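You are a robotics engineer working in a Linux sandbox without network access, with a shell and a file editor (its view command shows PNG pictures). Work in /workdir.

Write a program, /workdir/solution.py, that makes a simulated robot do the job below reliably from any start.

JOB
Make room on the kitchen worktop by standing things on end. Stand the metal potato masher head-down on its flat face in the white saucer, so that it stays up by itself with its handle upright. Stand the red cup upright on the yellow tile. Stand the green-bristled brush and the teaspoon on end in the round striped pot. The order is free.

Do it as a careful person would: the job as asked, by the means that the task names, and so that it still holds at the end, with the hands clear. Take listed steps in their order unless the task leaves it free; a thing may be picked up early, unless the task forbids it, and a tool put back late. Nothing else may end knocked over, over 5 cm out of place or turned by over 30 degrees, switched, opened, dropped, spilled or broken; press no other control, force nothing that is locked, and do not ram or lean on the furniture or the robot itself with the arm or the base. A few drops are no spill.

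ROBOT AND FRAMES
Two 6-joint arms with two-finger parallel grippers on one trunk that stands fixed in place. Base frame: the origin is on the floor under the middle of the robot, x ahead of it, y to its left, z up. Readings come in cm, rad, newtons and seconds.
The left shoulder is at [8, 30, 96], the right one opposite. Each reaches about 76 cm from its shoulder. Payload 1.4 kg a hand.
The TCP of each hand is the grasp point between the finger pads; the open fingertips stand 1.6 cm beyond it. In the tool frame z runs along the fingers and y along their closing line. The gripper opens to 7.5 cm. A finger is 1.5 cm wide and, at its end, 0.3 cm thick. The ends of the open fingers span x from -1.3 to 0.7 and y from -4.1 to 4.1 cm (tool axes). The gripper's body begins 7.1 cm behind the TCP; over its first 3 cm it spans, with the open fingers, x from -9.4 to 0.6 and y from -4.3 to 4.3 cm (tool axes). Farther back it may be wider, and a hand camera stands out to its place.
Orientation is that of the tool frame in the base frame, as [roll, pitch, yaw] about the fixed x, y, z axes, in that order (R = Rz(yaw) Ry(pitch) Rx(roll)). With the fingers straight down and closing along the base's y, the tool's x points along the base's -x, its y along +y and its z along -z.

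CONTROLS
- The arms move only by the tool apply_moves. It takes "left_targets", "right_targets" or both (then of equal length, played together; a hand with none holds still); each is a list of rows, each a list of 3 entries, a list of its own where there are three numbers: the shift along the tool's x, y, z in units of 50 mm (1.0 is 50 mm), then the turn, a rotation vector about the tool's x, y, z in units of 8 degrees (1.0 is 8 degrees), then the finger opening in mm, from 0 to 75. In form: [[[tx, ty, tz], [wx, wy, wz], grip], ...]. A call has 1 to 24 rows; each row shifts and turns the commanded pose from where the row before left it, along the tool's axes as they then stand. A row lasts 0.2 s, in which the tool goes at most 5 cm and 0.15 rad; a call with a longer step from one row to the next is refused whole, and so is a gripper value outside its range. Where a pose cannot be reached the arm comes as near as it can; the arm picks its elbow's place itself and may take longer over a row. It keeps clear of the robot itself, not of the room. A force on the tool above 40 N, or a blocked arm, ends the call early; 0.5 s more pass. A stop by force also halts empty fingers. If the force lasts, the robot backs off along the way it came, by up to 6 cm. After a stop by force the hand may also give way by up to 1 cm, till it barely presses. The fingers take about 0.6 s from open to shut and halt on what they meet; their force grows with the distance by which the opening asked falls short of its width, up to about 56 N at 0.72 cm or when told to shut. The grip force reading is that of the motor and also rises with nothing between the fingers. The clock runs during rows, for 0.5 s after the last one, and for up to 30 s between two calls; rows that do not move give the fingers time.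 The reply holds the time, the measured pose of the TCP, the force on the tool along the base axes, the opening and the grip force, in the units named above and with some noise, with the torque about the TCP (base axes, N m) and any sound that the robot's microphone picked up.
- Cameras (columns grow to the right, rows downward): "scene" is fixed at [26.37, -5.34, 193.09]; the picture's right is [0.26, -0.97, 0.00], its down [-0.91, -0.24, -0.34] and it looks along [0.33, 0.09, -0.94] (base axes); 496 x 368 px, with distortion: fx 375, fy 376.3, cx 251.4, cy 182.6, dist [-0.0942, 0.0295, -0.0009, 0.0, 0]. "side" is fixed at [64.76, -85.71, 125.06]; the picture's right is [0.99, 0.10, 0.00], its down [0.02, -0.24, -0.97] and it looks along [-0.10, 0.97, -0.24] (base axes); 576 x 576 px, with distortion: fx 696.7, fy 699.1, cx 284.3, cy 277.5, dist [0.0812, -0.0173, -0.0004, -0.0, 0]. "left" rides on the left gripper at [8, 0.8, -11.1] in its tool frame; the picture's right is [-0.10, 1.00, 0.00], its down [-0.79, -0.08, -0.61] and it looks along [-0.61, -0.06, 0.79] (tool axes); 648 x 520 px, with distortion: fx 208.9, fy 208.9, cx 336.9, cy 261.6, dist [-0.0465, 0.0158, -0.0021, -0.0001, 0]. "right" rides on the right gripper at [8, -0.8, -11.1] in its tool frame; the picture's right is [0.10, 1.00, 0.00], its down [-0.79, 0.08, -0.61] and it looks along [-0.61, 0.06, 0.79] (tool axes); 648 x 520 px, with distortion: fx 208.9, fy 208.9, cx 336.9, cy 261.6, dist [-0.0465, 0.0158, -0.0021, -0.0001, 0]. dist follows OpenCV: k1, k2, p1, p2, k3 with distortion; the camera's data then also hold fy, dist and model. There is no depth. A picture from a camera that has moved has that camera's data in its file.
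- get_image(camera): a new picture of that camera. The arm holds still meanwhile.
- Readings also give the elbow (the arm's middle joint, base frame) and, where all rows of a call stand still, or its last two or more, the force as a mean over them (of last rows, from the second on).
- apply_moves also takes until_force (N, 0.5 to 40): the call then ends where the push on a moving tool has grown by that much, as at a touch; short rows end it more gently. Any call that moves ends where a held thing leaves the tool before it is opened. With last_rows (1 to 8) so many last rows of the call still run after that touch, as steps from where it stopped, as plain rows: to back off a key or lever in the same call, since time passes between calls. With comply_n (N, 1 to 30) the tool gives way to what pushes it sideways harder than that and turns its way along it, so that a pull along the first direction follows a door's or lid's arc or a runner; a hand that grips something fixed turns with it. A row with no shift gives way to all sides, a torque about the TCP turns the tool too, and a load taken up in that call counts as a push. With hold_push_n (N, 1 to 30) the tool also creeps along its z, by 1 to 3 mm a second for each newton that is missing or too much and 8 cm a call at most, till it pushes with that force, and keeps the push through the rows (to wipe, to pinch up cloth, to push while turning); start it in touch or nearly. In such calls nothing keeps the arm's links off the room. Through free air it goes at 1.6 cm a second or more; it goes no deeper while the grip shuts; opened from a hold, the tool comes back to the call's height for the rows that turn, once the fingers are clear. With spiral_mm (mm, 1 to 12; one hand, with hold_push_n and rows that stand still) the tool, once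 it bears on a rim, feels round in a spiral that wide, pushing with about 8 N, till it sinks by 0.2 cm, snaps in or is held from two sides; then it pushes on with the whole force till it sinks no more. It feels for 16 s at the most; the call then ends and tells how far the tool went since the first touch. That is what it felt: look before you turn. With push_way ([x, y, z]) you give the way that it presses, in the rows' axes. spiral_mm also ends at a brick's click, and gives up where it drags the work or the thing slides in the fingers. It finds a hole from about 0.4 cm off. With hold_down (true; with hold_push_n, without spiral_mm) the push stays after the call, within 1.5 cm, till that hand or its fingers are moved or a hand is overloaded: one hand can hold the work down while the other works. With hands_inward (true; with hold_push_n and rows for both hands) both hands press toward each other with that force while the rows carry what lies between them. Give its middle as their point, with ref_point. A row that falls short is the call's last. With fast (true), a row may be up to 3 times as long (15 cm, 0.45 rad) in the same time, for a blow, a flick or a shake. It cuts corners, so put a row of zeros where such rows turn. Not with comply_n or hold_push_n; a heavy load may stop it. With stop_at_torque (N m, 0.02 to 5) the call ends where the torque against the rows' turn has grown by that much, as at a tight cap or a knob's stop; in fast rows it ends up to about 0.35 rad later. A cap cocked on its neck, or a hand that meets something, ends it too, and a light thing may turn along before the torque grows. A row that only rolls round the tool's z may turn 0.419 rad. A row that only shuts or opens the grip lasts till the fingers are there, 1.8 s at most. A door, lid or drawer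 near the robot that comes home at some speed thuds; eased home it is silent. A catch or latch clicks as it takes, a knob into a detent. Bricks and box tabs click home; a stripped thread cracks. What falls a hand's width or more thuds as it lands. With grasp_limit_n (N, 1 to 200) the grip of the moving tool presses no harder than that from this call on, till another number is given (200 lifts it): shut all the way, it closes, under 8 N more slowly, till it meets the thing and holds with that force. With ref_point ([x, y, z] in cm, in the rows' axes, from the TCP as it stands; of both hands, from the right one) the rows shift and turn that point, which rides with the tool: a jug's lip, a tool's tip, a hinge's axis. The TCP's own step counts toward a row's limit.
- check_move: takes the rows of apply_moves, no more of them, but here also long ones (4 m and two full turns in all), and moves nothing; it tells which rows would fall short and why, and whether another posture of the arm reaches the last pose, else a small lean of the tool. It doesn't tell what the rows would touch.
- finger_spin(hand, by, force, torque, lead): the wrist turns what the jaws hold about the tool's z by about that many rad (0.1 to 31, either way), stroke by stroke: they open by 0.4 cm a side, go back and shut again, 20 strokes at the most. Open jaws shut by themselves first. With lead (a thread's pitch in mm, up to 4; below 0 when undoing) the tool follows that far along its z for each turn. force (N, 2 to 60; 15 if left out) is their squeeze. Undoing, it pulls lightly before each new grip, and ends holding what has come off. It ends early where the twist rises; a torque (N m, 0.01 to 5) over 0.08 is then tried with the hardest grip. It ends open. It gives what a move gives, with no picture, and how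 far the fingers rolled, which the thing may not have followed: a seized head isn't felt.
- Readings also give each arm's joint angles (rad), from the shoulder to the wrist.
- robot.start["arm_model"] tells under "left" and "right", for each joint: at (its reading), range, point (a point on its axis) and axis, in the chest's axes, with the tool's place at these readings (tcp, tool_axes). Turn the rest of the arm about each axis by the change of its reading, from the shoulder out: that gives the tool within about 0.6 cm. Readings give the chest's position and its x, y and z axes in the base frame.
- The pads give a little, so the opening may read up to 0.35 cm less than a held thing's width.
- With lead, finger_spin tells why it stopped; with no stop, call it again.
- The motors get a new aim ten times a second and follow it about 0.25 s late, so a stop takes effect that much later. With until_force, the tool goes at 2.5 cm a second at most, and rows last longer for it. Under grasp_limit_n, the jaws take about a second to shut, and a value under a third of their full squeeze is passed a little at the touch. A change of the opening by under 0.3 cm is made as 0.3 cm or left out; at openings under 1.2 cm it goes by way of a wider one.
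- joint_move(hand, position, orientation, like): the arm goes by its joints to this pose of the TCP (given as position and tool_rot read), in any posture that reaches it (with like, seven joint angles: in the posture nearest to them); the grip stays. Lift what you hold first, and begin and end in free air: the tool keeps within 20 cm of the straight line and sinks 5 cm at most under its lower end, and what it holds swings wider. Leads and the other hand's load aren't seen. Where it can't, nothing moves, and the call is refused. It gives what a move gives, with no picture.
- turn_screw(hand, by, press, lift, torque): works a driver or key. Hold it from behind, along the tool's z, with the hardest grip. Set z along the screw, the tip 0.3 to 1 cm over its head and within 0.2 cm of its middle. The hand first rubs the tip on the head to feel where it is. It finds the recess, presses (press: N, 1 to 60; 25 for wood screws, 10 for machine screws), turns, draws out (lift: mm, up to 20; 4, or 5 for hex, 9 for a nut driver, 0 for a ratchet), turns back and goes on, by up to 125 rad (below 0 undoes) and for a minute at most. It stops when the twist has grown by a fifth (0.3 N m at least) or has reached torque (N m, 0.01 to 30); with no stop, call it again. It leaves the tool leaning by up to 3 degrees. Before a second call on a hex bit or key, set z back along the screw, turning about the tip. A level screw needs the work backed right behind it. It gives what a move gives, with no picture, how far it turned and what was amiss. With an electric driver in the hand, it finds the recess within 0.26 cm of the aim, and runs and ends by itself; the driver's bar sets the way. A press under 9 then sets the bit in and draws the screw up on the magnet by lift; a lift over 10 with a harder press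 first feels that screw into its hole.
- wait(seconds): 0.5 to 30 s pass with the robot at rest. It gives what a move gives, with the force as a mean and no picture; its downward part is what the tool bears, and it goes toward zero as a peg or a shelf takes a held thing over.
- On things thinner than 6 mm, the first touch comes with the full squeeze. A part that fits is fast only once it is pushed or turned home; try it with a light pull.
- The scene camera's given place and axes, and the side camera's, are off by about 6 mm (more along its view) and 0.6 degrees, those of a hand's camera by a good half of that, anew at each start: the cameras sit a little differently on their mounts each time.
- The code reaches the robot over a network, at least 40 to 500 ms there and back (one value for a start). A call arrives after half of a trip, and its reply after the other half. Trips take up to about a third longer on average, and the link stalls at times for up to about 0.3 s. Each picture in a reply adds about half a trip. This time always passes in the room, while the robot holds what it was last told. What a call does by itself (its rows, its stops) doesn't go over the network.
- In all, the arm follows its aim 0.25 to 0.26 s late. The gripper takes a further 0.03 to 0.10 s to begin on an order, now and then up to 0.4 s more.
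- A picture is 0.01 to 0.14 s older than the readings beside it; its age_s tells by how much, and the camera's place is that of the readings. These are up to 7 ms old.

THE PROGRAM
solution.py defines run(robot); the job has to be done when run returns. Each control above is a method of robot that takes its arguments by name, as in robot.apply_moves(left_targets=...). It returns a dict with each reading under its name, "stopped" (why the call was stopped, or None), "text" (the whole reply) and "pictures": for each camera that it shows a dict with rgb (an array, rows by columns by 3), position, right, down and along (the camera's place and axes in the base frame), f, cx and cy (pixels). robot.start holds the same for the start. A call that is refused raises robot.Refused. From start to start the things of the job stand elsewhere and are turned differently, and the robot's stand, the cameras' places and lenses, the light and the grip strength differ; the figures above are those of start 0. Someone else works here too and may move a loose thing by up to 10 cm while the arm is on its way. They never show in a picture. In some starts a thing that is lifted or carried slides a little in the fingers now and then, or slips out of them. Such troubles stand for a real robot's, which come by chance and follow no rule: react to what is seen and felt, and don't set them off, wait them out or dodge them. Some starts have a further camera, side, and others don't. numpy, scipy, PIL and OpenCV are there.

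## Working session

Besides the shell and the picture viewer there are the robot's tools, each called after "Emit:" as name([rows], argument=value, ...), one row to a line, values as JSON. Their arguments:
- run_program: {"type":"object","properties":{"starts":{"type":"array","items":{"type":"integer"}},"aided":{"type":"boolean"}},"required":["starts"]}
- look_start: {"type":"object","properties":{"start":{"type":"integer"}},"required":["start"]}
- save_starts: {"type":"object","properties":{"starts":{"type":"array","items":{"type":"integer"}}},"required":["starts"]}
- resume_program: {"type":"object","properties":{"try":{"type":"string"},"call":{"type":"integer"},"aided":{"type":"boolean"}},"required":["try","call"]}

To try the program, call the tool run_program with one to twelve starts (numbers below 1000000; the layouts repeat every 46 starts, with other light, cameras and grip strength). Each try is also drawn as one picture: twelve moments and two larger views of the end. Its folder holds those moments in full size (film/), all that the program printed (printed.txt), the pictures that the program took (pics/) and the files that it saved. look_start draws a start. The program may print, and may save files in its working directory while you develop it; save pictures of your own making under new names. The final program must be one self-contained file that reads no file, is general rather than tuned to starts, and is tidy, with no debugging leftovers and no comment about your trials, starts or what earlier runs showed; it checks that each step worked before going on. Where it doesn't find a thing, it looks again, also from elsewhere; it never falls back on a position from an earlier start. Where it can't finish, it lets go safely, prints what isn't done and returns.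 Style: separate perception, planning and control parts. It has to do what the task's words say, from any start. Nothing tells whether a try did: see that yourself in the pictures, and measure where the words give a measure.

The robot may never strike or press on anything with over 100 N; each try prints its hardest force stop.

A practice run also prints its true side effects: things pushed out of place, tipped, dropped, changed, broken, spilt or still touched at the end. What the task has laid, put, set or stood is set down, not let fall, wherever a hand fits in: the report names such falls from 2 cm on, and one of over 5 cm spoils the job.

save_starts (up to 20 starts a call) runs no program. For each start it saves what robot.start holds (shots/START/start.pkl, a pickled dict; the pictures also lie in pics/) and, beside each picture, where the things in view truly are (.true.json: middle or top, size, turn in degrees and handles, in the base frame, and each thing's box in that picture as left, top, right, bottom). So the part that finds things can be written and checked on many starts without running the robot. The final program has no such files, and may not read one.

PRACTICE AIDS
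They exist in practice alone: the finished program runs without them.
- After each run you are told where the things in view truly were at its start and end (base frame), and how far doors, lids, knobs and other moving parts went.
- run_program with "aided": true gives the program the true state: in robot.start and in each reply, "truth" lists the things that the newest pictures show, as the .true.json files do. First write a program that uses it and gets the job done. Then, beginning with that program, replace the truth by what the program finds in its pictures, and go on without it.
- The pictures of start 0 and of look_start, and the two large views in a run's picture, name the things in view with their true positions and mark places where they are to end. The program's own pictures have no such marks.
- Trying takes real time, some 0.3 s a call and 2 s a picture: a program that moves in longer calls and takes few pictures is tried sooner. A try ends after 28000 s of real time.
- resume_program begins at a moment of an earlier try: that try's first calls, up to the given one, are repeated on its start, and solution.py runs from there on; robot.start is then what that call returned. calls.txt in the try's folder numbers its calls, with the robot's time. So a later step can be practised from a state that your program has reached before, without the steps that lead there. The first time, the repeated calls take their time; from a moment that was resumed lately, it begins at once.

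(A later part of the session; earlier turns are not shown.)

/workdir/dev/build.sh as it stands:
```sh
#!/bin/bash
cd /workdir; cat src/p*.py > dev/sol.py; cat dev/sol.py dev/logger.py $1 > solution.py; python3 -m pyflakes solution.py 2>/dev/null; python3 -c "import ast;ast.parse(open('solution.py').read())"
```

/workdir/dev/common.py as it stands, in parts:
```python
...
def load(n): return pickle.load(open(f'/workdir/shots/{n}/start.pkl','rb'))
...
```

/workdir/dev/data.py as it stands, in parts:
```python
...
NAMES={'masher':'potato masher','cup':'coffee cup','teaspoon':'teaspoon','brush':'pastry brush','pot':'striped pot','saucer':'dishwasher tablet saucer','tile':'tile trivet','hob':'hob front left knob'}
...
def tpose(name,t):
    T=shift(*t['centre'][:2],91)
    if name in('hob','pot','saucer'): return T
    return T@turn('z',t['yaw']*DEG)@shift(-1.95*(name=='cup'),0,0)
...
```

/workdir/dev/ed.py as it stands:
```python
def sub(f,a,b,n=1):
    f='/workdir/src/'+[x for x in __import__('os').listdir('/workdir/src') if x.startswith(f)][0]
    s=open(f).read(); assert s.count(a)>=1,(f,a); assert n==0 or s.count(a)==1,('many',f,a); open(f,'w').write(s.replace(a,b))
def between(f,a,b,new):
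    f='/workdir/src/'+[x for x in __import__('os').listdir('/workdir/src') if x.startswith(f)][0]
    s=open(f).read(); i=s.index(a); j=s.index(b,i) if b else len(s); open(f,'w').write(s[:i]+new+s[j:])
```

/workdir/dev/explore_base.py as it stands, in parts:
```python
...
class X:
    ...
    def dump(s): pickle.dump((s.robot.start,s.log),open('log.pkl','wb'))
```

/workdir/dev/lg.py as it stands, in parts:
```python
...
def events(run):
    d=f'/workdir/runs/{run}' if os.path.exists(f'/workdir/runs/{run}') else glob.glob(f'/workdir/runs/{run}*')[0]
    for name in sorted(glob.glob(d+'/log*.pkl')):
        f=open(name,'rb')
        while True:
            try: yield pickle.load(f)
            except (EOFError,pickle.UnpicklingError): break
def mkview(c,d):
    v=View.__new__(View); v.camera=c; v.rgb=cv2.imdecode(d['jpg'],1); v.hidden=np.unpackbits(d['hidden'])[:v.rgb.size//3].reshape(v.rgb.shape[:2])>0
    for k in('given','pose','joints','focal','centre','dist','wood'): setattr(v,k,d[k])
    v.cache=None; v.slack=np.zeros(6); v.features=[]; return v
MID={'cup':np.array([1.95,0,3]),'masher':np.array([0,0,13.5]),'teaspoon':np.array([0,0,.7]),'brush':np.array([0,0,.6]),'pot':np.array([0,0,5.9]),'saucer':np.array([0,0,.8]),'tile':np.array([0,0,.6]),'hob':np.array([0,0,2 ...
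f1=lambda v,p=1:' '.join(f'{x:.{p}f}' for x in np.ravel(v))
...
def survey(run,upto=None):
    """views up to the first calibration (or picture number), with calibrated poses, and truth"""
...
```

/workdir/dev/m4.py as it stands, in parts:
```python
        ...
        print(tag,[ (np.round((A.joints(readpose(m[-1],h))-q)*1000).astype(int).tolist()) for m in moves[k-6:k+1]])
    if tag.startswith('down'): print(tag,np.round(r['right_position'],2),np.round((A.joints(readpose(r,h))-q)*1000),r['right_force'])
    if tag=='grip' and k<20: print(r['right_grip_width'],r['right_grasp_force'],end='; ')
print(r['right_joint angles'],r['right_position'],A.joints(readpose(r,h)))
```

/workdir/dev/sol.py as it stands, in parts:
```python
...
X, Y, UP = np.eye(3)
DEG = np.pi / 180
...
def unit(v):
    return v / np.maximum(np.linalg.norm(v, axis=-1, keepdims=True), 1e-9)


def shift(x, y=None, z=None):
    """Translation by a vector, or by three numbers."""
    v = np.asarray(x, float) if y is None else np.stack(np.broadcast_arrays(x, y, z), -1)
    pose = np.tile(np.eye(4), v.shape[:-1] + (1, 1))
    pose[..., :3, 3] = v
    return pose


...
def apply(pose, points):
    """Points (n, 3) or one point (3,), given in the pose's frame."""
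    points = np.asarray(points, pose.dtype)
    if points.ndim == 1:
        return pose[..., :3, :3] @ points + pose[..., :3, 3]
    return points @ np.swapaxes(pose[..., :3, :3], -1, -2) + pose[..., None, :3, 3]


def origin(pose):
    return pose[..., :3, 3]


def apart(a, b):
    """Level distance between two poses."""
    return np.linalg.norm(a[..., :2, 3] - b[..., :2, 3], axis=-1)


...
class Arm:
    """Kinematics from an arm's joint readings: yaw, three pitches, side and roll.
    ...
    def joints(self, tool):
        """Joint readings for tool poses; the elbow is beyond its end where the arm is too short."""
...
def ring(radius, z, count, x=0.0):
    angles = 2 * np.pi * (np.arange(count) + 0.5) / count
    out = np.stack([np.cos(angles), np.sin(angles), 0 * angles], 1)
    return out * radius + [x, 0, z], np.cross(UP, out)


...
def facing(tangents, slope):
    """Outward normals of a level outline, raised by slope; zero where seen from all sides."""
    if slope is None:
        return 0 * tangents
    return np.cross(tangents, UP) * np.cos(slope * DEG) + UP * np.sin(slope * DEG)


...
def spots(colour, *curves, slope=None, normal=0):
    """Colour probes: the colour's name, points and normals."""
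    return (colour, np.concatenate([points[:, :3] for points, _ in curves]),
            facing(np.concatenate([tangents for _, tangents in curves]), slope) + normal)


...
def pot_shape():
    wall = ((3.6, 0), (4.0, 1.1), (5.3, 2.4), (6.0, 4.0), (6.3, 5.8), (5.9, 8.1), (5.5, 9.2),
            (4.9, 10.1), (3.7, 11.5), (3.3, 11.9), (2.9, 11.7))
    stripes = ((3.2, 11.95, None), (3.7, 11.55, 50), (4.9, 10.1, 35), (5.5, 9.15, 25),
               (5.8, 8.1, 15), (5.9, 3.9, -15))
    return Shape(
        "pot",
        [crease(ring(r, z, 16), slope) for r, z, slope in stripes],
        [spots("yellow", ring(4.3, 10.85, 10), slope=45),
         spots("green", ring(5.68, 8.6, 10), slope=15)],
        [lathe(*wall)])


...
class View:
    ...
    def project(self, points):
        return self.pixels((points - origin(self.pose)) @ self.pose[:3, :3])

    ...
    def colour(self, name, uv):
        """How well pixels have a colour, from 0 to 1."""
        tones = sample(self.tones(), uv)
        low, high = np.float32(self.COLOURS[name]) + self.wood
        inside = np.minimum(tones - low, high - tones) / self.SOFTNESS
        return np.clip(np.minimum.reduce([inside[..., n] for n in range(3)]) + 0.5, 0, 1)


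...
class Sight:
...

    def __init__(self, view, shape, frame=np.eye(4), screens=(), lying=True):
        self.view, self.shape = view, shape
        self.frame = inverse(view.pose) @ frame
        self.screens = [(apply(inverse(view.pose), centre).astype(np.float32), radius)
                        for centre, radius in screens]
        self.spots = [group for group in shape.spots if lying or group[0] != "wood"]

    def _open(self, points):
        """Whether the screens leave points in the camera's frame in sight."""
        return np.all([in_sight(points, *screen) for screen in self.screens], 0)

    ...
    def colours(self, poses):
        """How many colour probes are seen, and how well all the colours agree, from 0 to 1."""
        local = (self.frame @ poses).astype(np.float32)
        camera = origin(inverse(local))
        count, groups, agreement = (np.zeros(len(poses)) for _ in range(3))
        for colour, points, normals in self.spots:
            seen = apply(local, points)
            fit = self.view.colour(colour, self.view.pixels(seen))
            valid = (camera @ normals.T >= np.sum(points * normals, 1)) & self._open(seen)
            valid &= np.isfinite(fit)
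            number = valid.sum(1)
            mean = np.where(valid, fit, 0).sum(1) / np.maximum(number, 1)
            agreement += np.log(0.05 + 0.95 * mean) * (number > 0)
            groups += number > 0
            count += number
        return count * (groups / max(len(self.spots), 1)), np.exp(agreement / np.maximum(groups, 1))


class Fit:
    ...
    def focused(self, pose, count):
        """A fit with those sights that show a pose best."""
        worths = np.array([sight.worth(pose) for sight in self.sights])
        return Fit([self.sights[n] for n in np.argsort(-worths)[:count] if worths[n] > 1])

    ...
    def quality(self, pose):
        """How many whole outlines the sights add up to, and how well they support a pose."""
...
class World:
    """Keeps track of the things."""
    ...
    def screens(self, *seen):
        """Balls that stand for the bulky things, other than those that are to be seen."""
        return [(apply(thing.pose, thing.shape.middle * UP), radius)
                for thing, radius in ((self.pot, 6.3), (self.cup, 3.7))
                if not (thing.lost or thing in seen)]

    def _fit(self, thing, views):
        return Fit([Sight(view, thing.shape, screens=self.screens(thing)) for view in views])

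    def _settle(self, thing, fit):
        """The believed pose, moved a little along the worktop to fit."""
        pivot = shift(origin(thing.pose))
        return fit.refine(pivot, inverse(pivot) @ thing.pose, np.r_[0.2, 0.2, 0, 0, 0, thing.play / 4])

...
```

```bash
cd /workdir/dev; export OMP_NUM_THREADS=1 OPENBLAS_NUM_THREADS=1; python3 lg.py 009_start6 msfgc 60 330 | cut -c1-230 | head -120
```

```text
62 #31 r 40.9 -27.9 112.7 lag 0.3 0.2 0.1 -0.5 0.1 0.2 g75/7.51 F-4 -1 -3 
66 #33 r 38.6 -18.0 111.0 lag 0.0 -0.0 0.1 0.2 0.4 -0.3 g75/7.51 F-0 -1 -2 
68 #34 r 40.1 -14.1 111.9 lag 0.2 0.2 0.2 0.5 -0.5 -0.2 g75/7.51 F2 -0 1 
70 #35 r 35.3 -5.6 111.8 lag 0.0 0.0 0.0 0.3 0.4 -0.6 g75/7.51 F0 -5 -3 
73 #37 r 35.4 -5.3 120.9 lag 0.1 0.1 0.0 0.2 0.3 -0.6 g75/7.51 F-1 -5 -7 
76 #38 r 38.5 5.6 117.0 lag 0.0 -0.2 0.2 -0.2 -0.6 0.9 g75/7.51 F1 4 3 
79 #39 r 39.8 13.0 122.9 lag -0.1 -0.3 0.5 -0.5 -0.3 0.8 g75/7.51 F3 5 2 
81 #40 r 39.7 13.0 114.0 lag 0.2 0.1 -0.7 0.4 0.3 0.0 g75/7.51 F0 2 1 
84 #42 r 36.4 0.1 113.1 lag 0.1 -0.2 0.4 -0.1 0.0 0.5 g75/7.51 F-5 -5 -8 
88 #44 r 40.3 -5.6 117.7 lag 0.0 -0.1 0.1 -0.6 0.1 0.0 g75/7.51 F2 1 4 
90 #45 r 32.9 -19.1 112.8 lag -0.2 0.0 -0.2 -0.3 -0.1 -0.3 g75/7.51 F2 1 1 
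92 #47 r 32.8 -19.1 116.3 lag -0.0 0.0 0.5 -0.3 -0.1 -0.3 g75/7.51 F0 1 -3 
96 #48 r 30.4 -46.9 112.9 lag -0.2 -0.4 0.1 0.6 0.2 -0.3 g75/7.51 F-2 2 -4 
96 fingers left 0.22 0.01 0.12 q 1.00 0.36
96 fingers right -0.30 0.24 -0.21 q 1.00 0.31
96 search hob err 0.1 -0.1 0.0 q 3.62 0.45
96 search pot err 0.2 0.3 0.0 q 2.98 0.36
96 search saucer err -0.0 0.2 0.0 q 5.00 0.36
96 search tile err 0.1 0.4 0.0 y90 q 4.71 0.50
96 search masher err 0.1 0.3 0.0 y179 q 3.92 0.31
96 search cup err 0.4 0.3 0.0 y-3 q 3.06 0.38
96 search brush err 0.0 0.4 0.0 y-0 q 5.00 0.35
96 mosaic ['0.2 0.3 0.0 y3', '6.5 6.3 0.0 y-159', '2.0 -1.5 0.0 y33'] 0.57 0.42 0.37
96 search teaspoon err -0.0 -0.2 0.0 y1 q 4.25 0.19
96 PLAN masher left cost 1.3 berth tcp 0.0 0.0 15.5 z -0.90 0.40 -0.17
110 #49 l 55.6 5.4 108.1 lag -0.1 -0.3 -0.7 0.2 0.3 0.1 g75/7.51 F-1 1 1 
110 follow masher err 0.2 0.2 0.0 y-179 q 1.62 0.36
113 #52 l 59.7 3.4 106.8 lag 0.3 -0.0 -0.3 0.1 0.4 0.4 g40/4.01 F-6 2 -1 
114 #53 l 60.1 3.5 107.1 lag 0.1 0.0 -0.5 -0.1 0.5 0.1 g40/4.01 F-5 2 -3 
114 follow masher err 0.7 0.4 0.0 y180 q 0.42 0.53
117 #55 l 62.4 2.5 106.5 lag 0.1 0.0 -0.5 -0.3 0.7 -0.1 g40/4.01 F-7 4 -2 
119 #56 l 62.4 2.5 106.5 lag 0.1 -0.0 -0.5 -0.4 0.6 -0.0 g0/0.44 F-5 2 -0 
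119 GRIPPED masher w0.44 err 0.4 0.3 -0.0 y155
121 #57 l 62.2 2.6 107.9 lag -0.0 0.0 2.2 -0.1 -2.8 -0.1 g0/0.44 F2 -1 -2 
122 #58 l 62.4 2.6 109.1 lag -0.1 -0.1 2.8 0.2 -4.0 0.0 g0/0.44 F-1 0 -5 
126 #59 l 74.9 23.0 114.2 lag 0.1 0.2 0.2 -0.2 -0.9 -0.1 g0/0.44 F1 -1 -1 
132 #60 r 56.7 -2.3 110.4 lag 0.3 0.6 -0.0 0.4 -0.7 -0.9 g75/7.51 F-10 -3 -4 
134 #61 r 62.3 1.3 110.9 lag -0.1 0.3 -0.9 -0.9 -0.2 1.1 g75/7.51 F9 2 4 
134 pic16 right masher->74.8 22.5 112.1 y-5
134 follow saucer err -0.5 -0.2 0.0 q 1.50 0.32
134 grasp masher err -0.2 0.7 -0.6 y-180 q 1.40 0.20 d 0.6 0.2 -0.3 1 1 -0 | was 0.2 0.5 -0.1 y-179 | kept -0.2 0.7 -0.6 y-180 | slid -0.2 0.5 -0.8 y-180 sc 22.1 23.1 tilt 0/1
138 #65 l 75.3 22.9 112.7 lag 0.1 -0.0 0.7 -0.4 -1.7 0.2 g0/0.44 F2 0 2 
140 #66 l 75.3 23.1 113.5 lag -0.1 -0.2 0.9 -0.1 -1.6 0.4 g0/0.44 F-8 2 -4 
141 #67 l 75.2 22.9 108.8 lag -0.3 -0.2 2.4 0.0 -3.3 0.0 g0/0.44 F10 -1 1 
143 #68 l 75.3 22.9 109.6 lag -0.4 -0.2 2.5 0.1 -3.0 -0.3 g0/0.44 F12 -1 2 
143 pic19 right masher->75.2 22.8 107.6 y-3
143 follow saucer err 0.2 1.1 0.0 q 1.00 0.25
143 grasp masher err -0.3 0.3 -0.0 y179 q 1.15 0.22 d -0.5 0.0 -0.1 0 -1 0 | was -0.3 0.3 -0.5 y179 | kept -0.3 0.3 -0.0 y179 | slid -0.3 0.4 0.6 y179 sc 22.2 26.4 tilt 1/2
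145 #71 l 75.3 23.9 109.8 lag 0.2 0.2 0.5 -0.0 -1.0 -0.4 g0/0.44 F-16 1 -6 
147 #72 l 75.6 24.0 109.0 lag 0.2 0.2 0.4 -0.2 -1.0 -0.3 g0/0.44 F0 -0 1 
148 #73 l 75.9 24.1 107.3 lag -0.3 0.2 0.4 -0.3 -0.7 -0.1 g0/0.44 F8 -1 2 
148 RELEASE masher at 75.8 24.3 91.9
150 #74 l 75.9 24.1 106.9 lag -0.3 0.2 0.8 -0.2 -0.5 -0.2 g27/2.72 F7 -2 1 
152 #75 l 70.0 24.5 107.7 lag -0.3 -0.0 0.9 -0.4 -0.9 -0.2 g27/2.72 F9 0 2 
152 pic21 left masher->75.2 7.3 92.2 y0
152 follow saucer err 0.3 1.6 0.0 q 1.79 0.16
152 search saucer err 0.4 1.8 0.0 q 1.77 0.16
152 follow masher err 0.9 17.4 12.8 y168 q 2.22 0.01
152 search masher err 0.7 5.3 -0.3 y-3 q 1.53 0.13
152 SETBACK ('no way to take the masher',)
158 #79 l 30.1 46.8 112.8 lag -0.4 -0.3 -0.1 0.0 0.6 -0.3 g75/7.51 F3 2 5 
160 #80 r 56.8 -1.3 109.7 lag -0.0 -0.3 1.5 1.3 -0.3 -1.5 g75/7.51 F6 2 2 
165 #81 r 28.9 -47.7 115.2 lag -0.2 -0.1 -0.0 0.4 -0.0 0.5 g75/7.51 F0 1 -3 
165 follow masher err 0.7 5.3 -0.3 y-3 q 1.00 0.03
165 search masher err 6.7 26.6 -0.3 y-87 q 1.00 0.14
165 SETBACK ('no way to take the masher',)
165 PLAN cup right cost 0.7 berth tcp -0.1 -0.1 3.9 z 0.41 0.71 -0.57
170 #84 r 52.6 -19.5 102.9 lag 0.2 0.2 -0.2 0.1 0.0 0.4 g75/7.51 F-1 -1 -1 
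171 #85 r 52.5 -19.1 98.9 lag -0.1 0.1 -0.6 0.3 0.5 -0.2 g75/7.51 F1 -0 2 
171 follow cup err 0.3 0.1 0.0 y-1 q 1.10 0.24
174 #88 r 55.5 -20.2 96.0 lag 0.5 -0.0 0.0 -0.6 -0.4 0.0 g75/7.51 F-5 -2 -1 
176 #89 r 56.0 -20.3 96.4 lag 0.2 0.0 -0.0 -0.3 -0.0 0.0 g75/7.51 F-5 -1 -2 
176 follow masher err 6.7 27.6 -0.3 y-92 q 0.44 0.01
176 search masher err 8.1 21.8 -0.3 y8 q 0.35 0.43
176 follow cup err 0.3 -0.3 0.0 y-4 q 0.57 0.22
176 search cup err -2.1 1.6 0.0 y-108 q 0.78 0.18
178 #91 r 57.6 -20.6 94.9 lag 0.4 -0.0 -0.0 -0.1 -0.2 0.5 g75/7.51 F-6 -1 -1 
180 #92 r 57.8 -20.6 95.1 lag 0.2 -0.1 -0.2 -0.0 0.1 0.3 g0/6.29 F-4 -1 1 
180 GRIPPED cup w6.29 err 0.3 0.2 0.2 y-2
182 #93 r 57.3 -20.7 96.6 lag 0.6 0.0 2.0 -1.0 -2.7 1.2 g0/6.29 F-0 -0 -4 
183 #94 r 57.8 -20.6 97.9 lag 0.8 0.0 2.3 -0.9 -3.4 1.5 g0/6.29 F-1 -0 -2 
186 #95 r 57.9 -20.5 106.8 lag 0.3 -0.1 1.8 -0.6 -2.4 1.0 g0/6.29 F-4 -2 -6 
188 #96 r 63.2 -10.5 104.6 lag 0.3 0.5 -0.4 -0.4 -0.4 -0.5 g0/6.29 F-4 -2 1 
190 #97 r 66.8 -9.0 95.5 lag 0.6 0.6 2.9 -0.6 -4.7 -0.4 g0/6.29 F7 2 -3 
190 pic29 right ee cup->69.1 -10.0 95.8 y-38
190 pic30 scene ee cup->69.4 -9.9 98.8 y-38
190 follow saucer err 0.1 0.4 0.0 q 2.00 0.13
190 follow tile err 0.0 0.1 0.0 y93 q 0.69 0.10
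190 search tile err -2.2 0.0 0.0 y91 q 0.76 0.25
190 search masher err 5.4 24.4 -0.3 y154 q 2.00 0.09
194 #100 r 65.4 -9.3 102.1 lag 0.1 0.3 -0.3 -0.3 -0.1 -0.2 g0/6.29 F-4 -2 -1 
194 SETBACK ('the cup or its place has shifted',)
196 #101 r 64.5 -9.5 97.2 lag 0.4 0.2 1.5 -0.1 -2.3 -1.1 g0/6.29 F-10 -1 -5 
196 pic31 right ee cup->65.6 -10.0 95.5 y-14
196 follow tile err -2.2 0.4 0.0 y91 q 1.21 0.08
196 search tile err 0.9 1.0 0.0 y-179 q 1.24 0.27
196 search masher err 0.3 22.7 1.0 y158 q 3.87 0.07
200 #104 r 64.1 -9.4 96.8 lag 0.7 0.1 2.7 0.8 -3.8 -1.8 g0/6.29 F8 2 -1 
200 SETBACK ('the cup or its place has shifted',)
203 #105 r 66.8 -8.7 102.7 lag 0.4 0.4 0.5 0.1 -1.1 0.4 g0/6.29 F-14 -6 -6 
203 pic33 right ee cup->66.9 -10.5 99.7 y-37
203 pic34 scene ee cup->67.3 -10.4 101.2 y-37
203 follow saucer err 0.3 0.5 0.0 q 2.00 0.13
203 follow tile err 0.8 1.3 0.0 y-176 q 1.26 0.11
203 search tile err 4.4 1.0 0.0 y-91 q 1.43 0.16
203 search masher err -3.3 25.4 -0.3 y65 q 4.53 0.05
208 #108 r 66.6 -8.5 97.3 lag 0.3 0.3 0.7 -0.1 -1.5 0.1 g0/6.29 F-9 -4 -3 
210 #109 r 66.9 -8.3 101.2 lag 0.0 0.1 -0.2 -0.1 0.2 -0.2 g0/6.29 F3 0 -0 
210 SETBACK ('the right hand does not get to where it should',)
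212 #110 r 66.7 -8.7 97.1 lag 0.0 0.1 0.7 -0.2 -1.0 -0.1 g0/6.29 F9 4 1 
212 pic35 right ee cup->66.8 -10.2 95.3 y-37
212 follow tile err 1.3 0.9 0.0 y-179 q 0.74 0.19
212 search tile err 3.3 0.9 0.0 y-89 q 1.19 0.22
212 search masher err 0.0 -2.3 -0.3 y9 q 3.29 0.07
216 #113 r 66.4 -8.7 99.4 lag 0.6 0.2 1.8 -0.2 -3.1 0.0 g0/6.29 F-11 -4 -4 
218 #114 r 66.8 -8.6 97.8 lag 0.6 0.2 2.4 -0.1 -3.8 0.0 g0/6.29 F6 2 1 
220 #115 r 66.1 -8.8 100.4 lag 0.2 0.1 -0.6 0.0 0.1 0.2 g0/6.29 F-7 -2 -1 
220 SETBACK ('the right hand does not get to where it should',)
221 #116 r 66.8 -8.5 97.0 lag 0.3 -0.0 1.4 0.0 -2.1 0.3 g0/6.29 F6 2 2 
221 pic37 right ee cup->67.3 -10.0 95.3 y-37
```

```bash
cd /workdir/dev; export OMP_NUM_THREADS=1 OPENBLAS_NUM_THREADS=1; python3 lg.py 009_start6 mc 221 330 | cut -c1-150 | head -64
```

```text
221 #116 r 66.8 -8.5 97.0 lag 0.3 -0.0 1.4 0.0 -2.1 0.3 g0/6.29 F6 2 2 
221 pic37 right ee cup->67.3 -10.0 95.3 y-37
226 #119 r 66.1 -8.9 99.9 lag 0.2 0.0 -0.5 0.1 0.1 0.2 g0/6.29 F-3 -1 1 
226 SETBACK ('the cup or its place has shifted',)
227 #120 r 69.4 -8.6 97.2 lag 0.5 -0.3 0.3 0.2 -0.7 0.1 g0/6.29 F4 2 1 
227 pic39 right ee cup->69.7 -10.0 95.4 y-37
231 #123 r 69.2 -9.2 97.2 lag 0.6 -0.1 1.7 0.1 -2.7 -0.0 g0/6.29 F4 2 -1 
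233 #124 r 68.0 -9.7 96.6 lag 0.2 -0.1 1.1 0.3 -1.2 0.2 g0/6.29 F-6 -2 -1 
233 SETBACK ('the right hand does not get to where it should',)
235 #125 r 69.4 -9.0 100.8 lag 0.4 0.1 -0.4 0.1 -0.6 0.3 g0/6.29 F-5 -3 -1 
235 pic41 right ee cup->70.4 -10.5 95.2 y-38
235 SETBACK ('the cup or its place has shifted',)
240 #128 r 66.1 -9.0 96.5 lag 0.5 0.3 1.2 -0.1 -1.9 -0.1 g0/6.26 F-11 -6 -4 
240 pic43 right ee cup->67.2 -10.4 95.5 y-38
244 #131 r 67.1 -8.8 96.6 lag -0.5 -0.3 -1.3 -0.1 2.3 0.1 g0/6.26 F-1 -0 3 
246 #132 r 65.4 -9.4 98.2 lag -0.1 -0.1 -1.7 -0.2 1.9 0.1 g0/6.26 F-5 -2 1 
246 SETBACK ('the right hand does not get to where it should',)
248 #133 r 67.1 -9.0 96.8 lag -0.6 -0.3 0.4 -0.1 0.9 0.4 g0/6.26 F4 2 -1 
248 pic45 right ee cup->67.8 -10.1 95.2 y-37
253 #136 r 65.8 -10.0 95.2 lag 0.6 0.0 1.9 -0.2 -2.8 0.2 g0/6.26 F2 2 -1 
256 #137 r 64.7 -10.3 100.2 lag -0.9 -0.4 -3.9 0.3 5.9 0.5 g0/6.26 F-4 0 5 
256 SETBACK ('the right hand does not get to where it should',)
258 #138 r 69.8 -8.8 107.8 lag -2.4 -0.7 -12.7 0.5 16.9 1.0 g0/6.26 F1 1 17 
258 pic47 right ee cup->72.0 -9.5 95.2 y-36
263 #141 r 69.7 -8.7 113.9 lag -5.9 -0.7 -22.1 1.7 29.8 1.2 g0/6.26 F6 2 6 stopped in row 3 (right hand): the arm was blocked; the commanded pose is n
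263 SETBACK ('the right arm was stopped: stopped in row 3 (right hand): the arm was blocked; the commanded pose is now the measured one',)
266 #142 r 70.5 -9.8 101.0 lag -4.5 -12.0 -2.2 -10.7 10.3 -4.5 g0/6.26 F-196 -54 -54 stopped in row 5 (right hand): the force on the tool passed its l
270 #143 r 72.2 -9.3 93.9 lag -3.4 -13.5 4.8 3.5 9.1 0.6 g0/6.22 F-257 -67 -30 stopped in row 1 (right hand): the arm was blocked (hand on something o
272 #144 r 72.2 -9.4 93.9 lag -6.0 -11.4 4.7 12.0 8.6 4.9 g0/6.22 F-259 -65 -30 stopped in row 1 (right hand): the arm was blocked (hand on something 
274 #145 r 72.2 -9.5 93.9 lag -0.0 0.0 1.0 -0.0 0.5 0.1 g0/6.22 F-260 -65 -30 stopped in row 1 (right hand): the arm was blocked (hand on something ou
274 RELEASE cup at 72.9 -9.0 89.9
275 #146 r 72.2 -9.5 93.9 lag -0.0 0.0 0.0 0.0 0.0 0.0 g75/6.49 F-258 -66 -30 stopped in row 1 (right hand): the arm was blocked (hand on something ou
275 PLAN teaspoon left cost 2.3 berth tcp -6.0 0.0 1.5 z 0.34 -0.00 -0.94
286 #147 r 72.2 -9.5 93.9 lag -43.2 -37.4 21.1 49.9 10.6 31.7 g75/7.51 F-258 -66 -30 stopped in row 1 (right hand): the arm was blocked (hand on somet
286 SETBACK ('the right arm was stopped: stopped in row 1 (right hand): the arm was blocked (hand on something outside); the commanded pose is now the
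287 #148 r 72.2 -9.5 93.9 lag -43.2 -37.4 21.1 49.9 10.6 31.7 g75/7.51 F-259 -66 -29 stopped in row 1 (right hand): the arm was blocked (hand on somet
287 pic49 scene ee cup->75.2 -9.9 94.0 y-35
287 PLAN teaspoon left cost 2.3 berth tcp -6.0 0.0 1.5 z 0.34 -0.00 -0.94
306 #150 r 72.2 -9.5 93.9 lag -43.3 -37.4 21.1 49.8 10.6 31.7 g75/7.51 F-260 -66 -29 stopped in row 1 (right hand): the arm was blocked (hand on somet
306 SETBACK ('the right arm was stopped: stopped in row 1 (right hand): the arm was blocked (hand on something outside); the commanded pose is now the
307 #151 r 72.2 -9.5 93.9 lag -43.3 -37.4 21.1 49.8 10.6 31.7 g75/7.51 F-259 -66 -30 stopped in row 1 (right hand): the arm was blocked (hand on somet
307 PLAN teaspoon left cost 2.3 berth tcp -6.0 0.0 1.5 z 0.34 -0.00 -0.94
326 #153 r 72.2 -9.5 93.9 lag -43.2 -37.4 21.1 49.8 10.6 31.7 g75/7.51 F-258 -66 -29 stopped in row 1 (right hand): the arm was blocked (hand on somet
326 SETBACK ('the right arm was stopped: stopped in row 1 (right hand): the arm was blocked (hand on something outside); the commanded pose is now the
327 #154 r 72.2 -9.4 93.9 lag -43.3 -37.4 21.1 49.8 10.6 31.7 g75/7.51 F-258 -66 -30 stopped in row 1 (right hand): the arm was blocked (hand on somet
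327 PLAN teaspoon left cost 2.3 berth tcp -6.0 0.0 1.5 z 0.34 -0.00 -0.94
```

```bash
cd /workdir/dev; export OMP_NUM_THREADS=1 OPENBLAS_NUM_THREADS=1; cat > t.py <<'E'
from lg import *
A=Arm('right'); t=0
for kind,cpu,a in events('009_start6'):
    if kind=='move':
        h,aim,g,r=a; t=r['time']
        if 240<=t<=272: print(f'{t:.1f}',f1(r['right_position']),'q',f1(r['right_joint angles'],2),'aim',f1(origin(aim)),'qa',f1(A.joints(aim),2))
        if 257<t<267: print('   ',r['text'][:330].replace('\n',' | '))
    if kind=='picture' and 240<=t<=272:
        print('  pic',a[0],f1(origin(a[1]['given'])),[ (f1(e['centre']),e.get('tilt')) for e in a[2] if 'cup' in e['name']])
E
python3 t.py; ls ../runs/009_start6 ../runs/009_start6/film
```

```text
244.2 67.5 -9.1 94.8 q 0.32 1.19 0.00 0.28 0.84 1.55 0.04 aim 67.0 -9.3 93.5 qa 0.32 1.19 0.30 0.86 -0.03 0.03
246.2 65.8 -9.7 96.5 q 0.32 1.14 0.00 0.28 0.93 1.55 0.04 aim 65.7 -9.8 94.8 qa 0.32 1.16 0.30 0.93 -0.03 0.03
247.9 67.6 -9.2 95.0 q 0.32 1.07 0.00 0.53 0.69 1.54 0.04 aim 67.0 -9.5 95.5 qa 0.31 1.04 0.55 0.71 -0.03 0.04
  pic right 54.8 -14.2 96.2 [('67.8 -10.1 95.2', 1)]
  pic scene 32.5 5.2 194.0 [('67.8 -10.1 95.2', 1)]
252.8 66.2 -10.2 93.5 q 0.31 1.16 0.00 0.34 0.89 1.54 0.04 aim 66.8 -10.2 95.4 qa 0.30 1.16 0.30 0.89 -0.04 0.04
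255.7 65.1 -10.6 98.5 q 0.30 1.11 0.00 0.25 1.00 1.54 0.04 aim 64.2 -11.0 94.7 qa 0.30 1.14 0.30 1.02 -0.04 0.04
257.6 70.7 -8.9 105.6 q 0.30 1.23 0.00 -0.02 0.76 1.54 0.03 aim 68.4 -9.6 93.0 qa 0.30 1.05 0.66 0.56 -0.04 0.04
    time: 257.6 | left_position: [29.78, 46.97, 113.06] | left_tool_rot: [3.138, 0.796, -2.527] | left_force: [0.3, -0.3, 0.5] | left_wrist_torque: [0.03, -0.01, 0.01] | left_grip_width: 7.51 | left_grasp_force: 0.0 | left_joint angles: [-0.62, -0.347, 0.0, 1.655, 1.038, 1.571, -0.003] | left_elbow: [0.3, 25.9, 120.79] | right_position: [70.74, -8.88
  pic right 58.8 -13.6 104.4 [('72.0 -9.5 95.2', 0)]
  pic scene 32.5 5.2 194.0 [('72.2 -9.4 95.2', 0)]
262.9 71.0 -8.6 111.6 q 0.30 1.06 0.00 0.20 0.59 1.53 0.04 aim 65.0 -9.4 89.5 qa 0.33 0.96 0.91 0.49 -0.01 0.06
    time: 262.9 | left_position: [29.78, 46.98, 113.06] | left_tool_rot: [3.138, 0.796, -2.527] | left_force: [-0.2, 0.5, -1.4] | left_wrist_torque: [0.02, -0.01, -0.03] | left_grip_width: 7.51 | left_grasp_force: 0.1 | left_joint angles: [-0.621, -0.347, 0.0, 1.655, 1.038, 1.571, -0.003] | left_elbow: [0.3, 25.9, 120.79] | right_position: [70.95, -8
265.8 71.2 -9.8 99.0 q 0.27 1.08 0.00 0.48 0.54 1.43 -0.02 aim 66.7 -21.8 96.8 qa 0.03 0.91 0.75 0.70 -0.49 -0.33
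    time: 265.8 | left_position: [29.77, 46.98, 113.07] | left_tool_rot: [3.138, 0.796, -2.526] | left_force: [0.1, -1.5, -1.5] | left_wrist_torque: [0.03, -0.07, 0.03] | left_grip_width: 7.51 | left_grasp_force: 0.0 | left_joint angles: [-0.621, -0.347, 0.0, 1.653, 1.038, 1.569, -0.003] | left_elbow: [0.3, 25.9, 120.79] | right_position: [71.2, -9.8
270.3 72.9 -9.3 91.9 q 0.26 1.21 0.00 0.50 0.40 1.38 0.00 aim 69.5 -22.8 96.6 qa 0.05 1.01 0.58 0.71 -0.28 -0.15
../runs/009_start6:
calls.txt
film.png
log.pkl
printed.txt
solution.pyls: cannot access '../runs/009_start6/film': No such file or directory
```

```bash
cd /workdir/dev; export OMP_NUM_THREADS=1 OPENBLAS_NUM_THREADS=1; cat > t.py <<'E'
from lg import *
P=[a for kind,cpu,a in events('009_start6') if kind=='picture']
ims=[cv2.imdecode(P[i][1]['jpg'],1)[...,::-1] for i in (45,47,48,49)]
ims=[cv2.resize(i[::-1,::-1],(486,390)) if n<2 else cv2.resize(i[20:220,150:400],(486,390)) for n,i in enumerate(ims)]
cv2.imwrite('../view/t.png',np.vstack([np.hstack(ims[:2]),np.hstack(ims[2:])]))
E
python3 t.py
```

```text
(no output)
```

View /workdir/view/t.png

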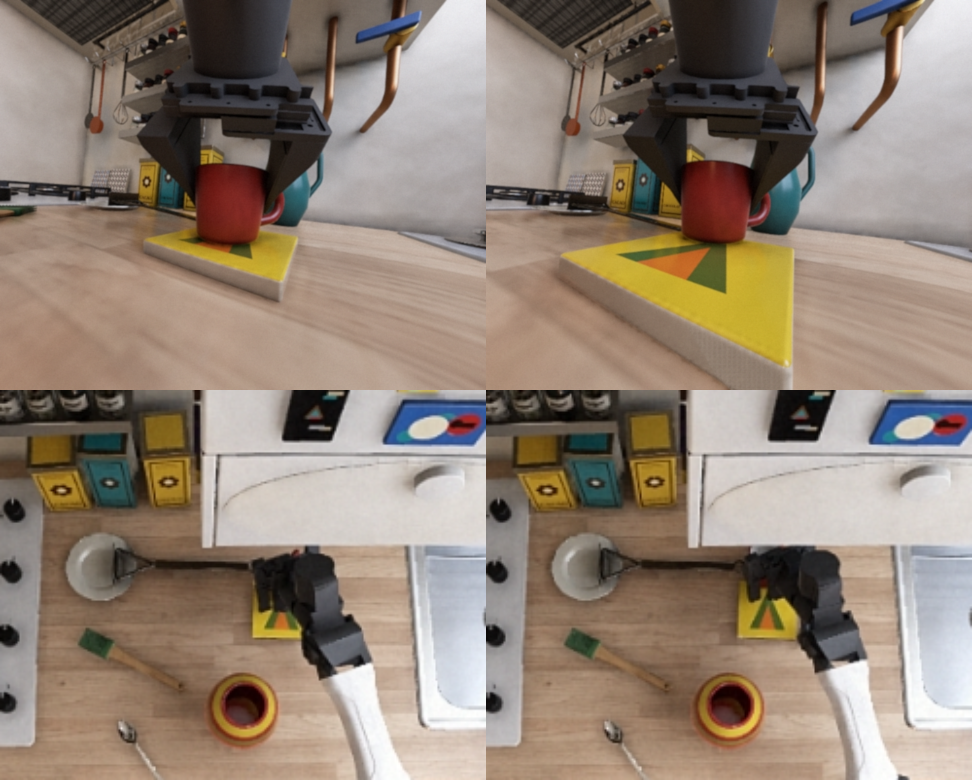

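```bash
cd /workdir/dev; export OMP_NUM_THREADS=1 OPENBLAS_NUM_THREADS=1
cat data.py | head -40; cat > t.py <<'E'
from lg import *
wall=np.array(((3.6, 0), (4.0, 1.1), (5.3, 2.4), (6.0, 4.0), (6.3, 5.8), (5.9, 8.1), (5.5, 9.2),(4.9, 10.1), (3.7, 11.5), (3.3, 11.9)))
Z=np.arange(3.5,11.9,.5); acc={}
for run in ['009_start0','009_start1/','009_start4','009_start6','009_start8','009_start11']:
    V,T,a=survey(run); P=tpose('pot',T[NAMES['pot']])
    for v in V:
        for z in Z:
            r=np.interp(z,wall[:,1],wall[:,0]); dr=(np.interp(z+.3,wall[:,1],wall[:,0])-np.interp(z-.3,wall[:,1],wall[:,0]))/.6
            pts,tg=ring(r,z,16); n=facing(tg,-np.arctan(dr)/DEG); W=apply(P,pts); c=np.sum(unit(origin(v.pose)-W)*n,1)>.35
            uv=v.project(W[c])
            if c.any():
                for col in('red','yellow','green'): acc.setdefault((z,col),[]).append(np.nanmean(v.colour(col,uv)))
for z in Z: print(z,' '.join(f"{c} {np.nanmean(acc[z,c]):.2f}/{np.nanpercentile(acc[z,c],10):.2f}" for c in('red','yellow','green')))
E
python3 t.py 2>/dev/null
```

```text
from cal1 import *
NAMES={'masher':'potato masher','cup':'coffee cup','teaspoon':'teaspoon','brush':'pastry brush','pot':'striped pot','saucer':'dishwasher tablet saucer','tile':'tile trivet','hob':'hob front left knob'}
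SH={s.name:s for s in (f() for f in (masher_shape,cup_shape,spoon_shape,brush_shape,pot_shape,saucer_shape,tile_shape,hob_shape))}
def tpose(name,t):
    T=shift(*t['centre'][:2],91)
    if name in('hob','pot','saucer'): return T
    return T@turn('z',t['yaw']*DEG)@shift(-1.95*(name=='cup'),0,0)
RUNS=('006_start9','006_start10','005_start7','005_start13','005_start3')
def oldrun(run):
    C=pickle.load(open(f'../runs/{run}/cal.pkl','rb')); n=int(run.split('start')[1])
    for v in C.views:
        v.cache=None
        v.hidden[:]=False
        if v.camera in HANDS:
            v.hide_blocks([apply(inverse(C.mount(v.camera)),b) for b in Body.blocks(7.5)])
            v.hide_balls(Body.centres(C.arms[v.camera].links(v.joints),7.5)[Body.LINKS],Body.RADII[Body.LINKS])
        v.balance(np.array([5,.17,.25],np.float32))
        v.true={k:tpose(k,t) for k in NAMES for t in (v.truth or []) if t['name']==NAMES[k]}
    return C
def draw(v,shape,T,size=300,pad=1.25):
    loc=inverse(v.pose)@T; c=origin(inverse(loc)); P,Tn,A,B,N=shape.edges.transpose(1,0,2); ray=P-c
    n=np.cross(Tn,ray); d=np.linalg.norm(n,axis=1); n=n/d[:,None]; ext=np.hypot((A*n).sum(1),(B*n).sum(1)); ext=ext/np.sqrt(np.maximum(1-(ext/d)**2,.1))
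    vis=(N*ray).sum(1)<=0; uv=v.pixels(apply(loc,P+n*ext[:,None]))[vis]
    lo,hi=uv.min(0),uv.max(0); s=size/max((hi-lo).max()*pad,20); m=(lo+hi)/2
    M=np.array([[s,0,size/2-s*m[0]],[0,s,size/2-s*m[1]]],float)
    rgb=np.where(v.hidden[...,None],v.rgb//2+np.array([0,0,60],np.uint8),v.rgb)
    im=cv2.warpAffine(rgb,M,(size,size),flags=cv2.INTER_CUBIC)
    for p in uv: cv2.circle(im,tuple(np.rint((M@np.r_[p,1])*16).astype(int).tolist()),18,(0,255,255),-1,cv2.LINE_AA,4)
    return np.ascontiguousarray(im[::-1,::-1]) if v.camera in HANDS else im
3.5 red 0.66/0.12 yellow 0.00/0.00 green 0.00/0.00
4.0 red 0.69/0.00 yellow 0.00/0.00 green 0.00/0.00
4.5 red 0.93/0.76 yellow 0.00/0.00 green 0.00/0.00
5.0 red 1.00/1.00 yellow 0.00/0.00 green 0.00/0.00
5.5 red 1.00/1.00 yellow 0.00/0.00 green 0.00/0.00
6.0 red 0.96/0.85 yellow 0.00/0.00 green 0.00/0.00
6.5 red 0.97/1.00 yellow 0.00/0.00 green 0.00/0.00
7.0 red 1.00/1.00 yellow 0.00/0.00 green 0.00/0.00
7.5 red 1.00/1.00 yellow 0.00/0.00 green 0.00/0.00
8.0 red 0.85/0.53 yellow 0.06/0.00 green 0.00/0.00
8.5 red 0.05/0.00 yellow 0.16/0.00 green 0.70/0.00
9.0 red 0.05/0.00 yellow 0.12/0.00 green 0.76/0.40
9.5 red 0.84/0.50 yellow 0.02/0.00 green 0.00/0.00
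10.0 red 0.81/0.50 yellow 0.04/0.00 green 0.00/0.00
10.5 red 0.00/0.00 yellow 0.85/0.70 green 0.00/0.00
11.0 red 0.00/0.00 yellow 0.83/0.67 green 0.00/0.00
11.5 red 0.25/0.00 yellow 0.44/0.05 green 0.00/0.00
```

```bash
cd /workdir/dev; export OMP_NUM_THREADS=1 OPENBLAS_NUM_THREADS=1; cat > e.py <<'E'
from ed import *
sub('p2','''         spots("green", ring(5.68, 8.6, 10), slope=15)],''','''         spots("red", ring(5.2, 9.7, 8), ring(6.15, 7, 8), slope=20)],''')
sub('p5','''            valid = (camera @ normals.T >= np.sum(points * normals, 1)) & self._open(seen)
            valid &= np.isfinite(fit)
''','''            grazing = self.GRAZING * np.outer(*(np.linalg.norm(v, axis=1) for v in (camera, normals)))
            valid = camera @ normals.T - np.sum(points * normals, 1) >= grazing
            valid &= self._open(seen) & np.isfinite(fit)
''')
sub('p5','''    """

    def __init__(self, view, shape, frame''','''    """

    GRAZING = 0.25

    def __init__(self, view, shape, frame''')
sub('p6','''        return [(apply(thing.pose, thing.shape.middle * UP), radius)
                for thing, radius in ((self.pot, 6.3), (self.cup, 3.7))''','''        return [(apply(thing.pose, height * UP), radius)
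                for thing, height, radius in ((self.pot, 5.9, 6.5), (self.cup, 3, 3.9))''')
E
python3 e.py; bash build.sh; cat > st.py <<'E'
"""support of true and shifted poses, look by look"""
from lg import *
import sol
sol.note=lambda *a:None
def looks(run):
    T={}; cur=[]; cal=None; held=None
    for kind,cpu,a in events(run):
        if kind=='picture':
            v=mkview(a[0],a[1]); cur.append(v)
            for e in a[2] or []:
                if 'centre' in e: T[e['name']]=e
        elif kind=='gripped': held=a[0]
        elif kind=='release': held=None
        elif kind=='move' and cur:
            if cal: yield a[3]['time'],cur,dict(T),held
            cur=[]
        elif kind=='cal':
            if not cal: cur=[]
            cal=a
def tp(k,e):
    P=tpose(k,e); P[2,3]=e['centre'][2]-MID[k][2]; return P
if __name__=='__main__':
    rng=np.random.default_rng(0); rows=[]
    for run in ['009_start0','009_start1/','009_start4','009_start6','009_start8','009_start11']:
        for t,V,T,held in looks(run):
            if run=='009_start6' and t>200: break
            W=World()
            for th in W.loose:
                e=T[NAMES[th.name]]; th.pose=tp(th.name,e); th.lost=False; th.ok=th.name!=held and e.get('tilt',0)<8 and th.pose[2,3]<92.6
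            for th in W.loose:
                if not th.ok: continue
                P=th.pose
                for mode,VV in(('all',V),('scene',[v for v in V if v.camera=='scene'])):
                    if not VV: continue
                    for d in(0,rng.uniform(2,4),rng.uniform(5,10)):
                        a=rng.uniform(0,6.3); th.pose=shift(d*np.cos(a)+rng.normal()*.2,d*np.sin(a)+rng.normal()*.2,0)@P
                        fit=W._fit(th,VV).focused(th.pose,3); seen,s0=fit.quality(th.pose)
                        if seen>.2:
                            Q=W._settle(th,fit); rows.append((run,t,th.name,mode,d,seen,s0,fit.quality(Q)[1],apart(Q,P),''.join(v.camera[0] for v in VV)))
                th.pose=P
    pickle.dump(rows,open('st.pkl','wb'))
E
time python3 st.py; cat > t.py <<'E'
import pickle,numpy as np
R=pickle.load(open('st.pkl','rb'))
p=lambda v,q:' '.join(f'{x:.2f}' for x in np.percentile(v,q)) if len(v) else '-'
for mode in('all','scene'):
  for k in('pot','saucer','tile','masher','cup','brush','teaspoon'):
    r=[x for x in R if x[2]==k and x[3]==mode and x[5]>.5]
    t=[x for x in r if x[4]==0]
    print(mode,k,len(t),'true',p([x[7] for x in t],[0,5,20,50]),'err',p([x[8] for x in t],[50,90,100]),'| 2-4',p([x[7] for x in r if 0<x[4]<4.5],[50,80,95]),'| 5-10',p([x[7] for x in r if x[4]>4.5],[50,80,95,100]))
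for x in R:
    if x[4]==0 and x[7]<.07 and x[5]>.3: print(x[0][4:],round(x[1]),x[2],x[3],x[9],f'{x[5]:.2f} {x[7]:.2f}',end=' | ')
E
python3 t.py
```

```text
all pot 83 true 0.11 0.20 0.29 0.37 err 0.24 0.37 0.58 | 2-4 0.04 0.07 0.18 | 5-10 0.00 0.01 0.02 0.04
all saucer 103 true 0.14 0.18 0.24 0.31 err 0.23 0.44 1.08 | 2-4 0.09 0.13 0.16 | 5-10 0.01 0.03 0.06 0.08
all tile 97 true 0.05 0.20 0.29 0.38 err 0.30 0.58 0.88 | 2-4 0.12 0.19 0.28 | 5-10 0.01 0.05 0.11 0.19
all masher 87 true 0.16 0.21 0.24 0.29 err 0.21 0.36 0.84 | 2-4 0.04 0.10 0.16 | 5-10 0.01 0.02 0.04 0.08
all cup 93 true 0.12 0.20 0.25 0.31 err 0.25 0.42 0.93 | 2-4 0.04 0.09 0.21 | 5-10 0.01 0.02 0.04 0.12
all brush 76 true 0.22 0.26 0.31 0.34 err 0.25 0.47 1.09 | 2-4 0.06 0.14 0.22 | 5-10 0.00 0.01 0.05 0.17
all teaspoon 50 true 0.09 0.10 0.12 0.19 err 0.30 0.54 0.72 | 2-4 0.07 0.10 0.13 | 5-10 0.03 0.08 0.13 0.22
scene pot 70 true 0.14 0.19 0.27 0.37 err 0.23 0.32 0.38 | 2-4 0.04 0.10 0.28 | 5-10 -0.00 0.00 0.01 0.01
scene saucer 80 true 0.20 0.28 0.32 0.40 err 0.16 0.31 0.38 | 2-4 0.08 0.15 0.30 | 5-10 -0.01 0.01 0.02 0.03
scene tile 69 true 0.12 0.17 0.30 0.38 err 0.33 0.54 0.67 | 2-4 0.10 0.17 0.32 | 5-10 0.00 0.03 0.07 0.10
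scene masher 73 true 0.22 0.26 0.28 0.33 err 0.19 0.31 0.40 | 2-4 0.05 0.12 0.19 | 5-10 0.01 0.01 0.03 0.07
scene cup 63 true 0.13 0.20 0.23 0.27 err 0.24 0.39 0.58 | 2-4 0.01 0.03 0.08 | 5-10 0.01 0.01 0.02 0.07
scene brush 52 true 0.25 0.29 0.31 0.33 err 0.22 0.41 0.59 | 2-4 0.06 0.10 0.17 | 5-10 0.00 0.00 0.01 0.09
scene teaspoon 40 true 0.09 0.10 0.12 0.20 err 0.27 0.48 0.59 | 2-4 0.09 0.12 0.15 | 5-10 0.03 0.08 0.15 0.16
start6 194 tile all rs 1.00 0.05 | 
real	0m54.759s
user	0m53.865s
sys	0m0.854s
```

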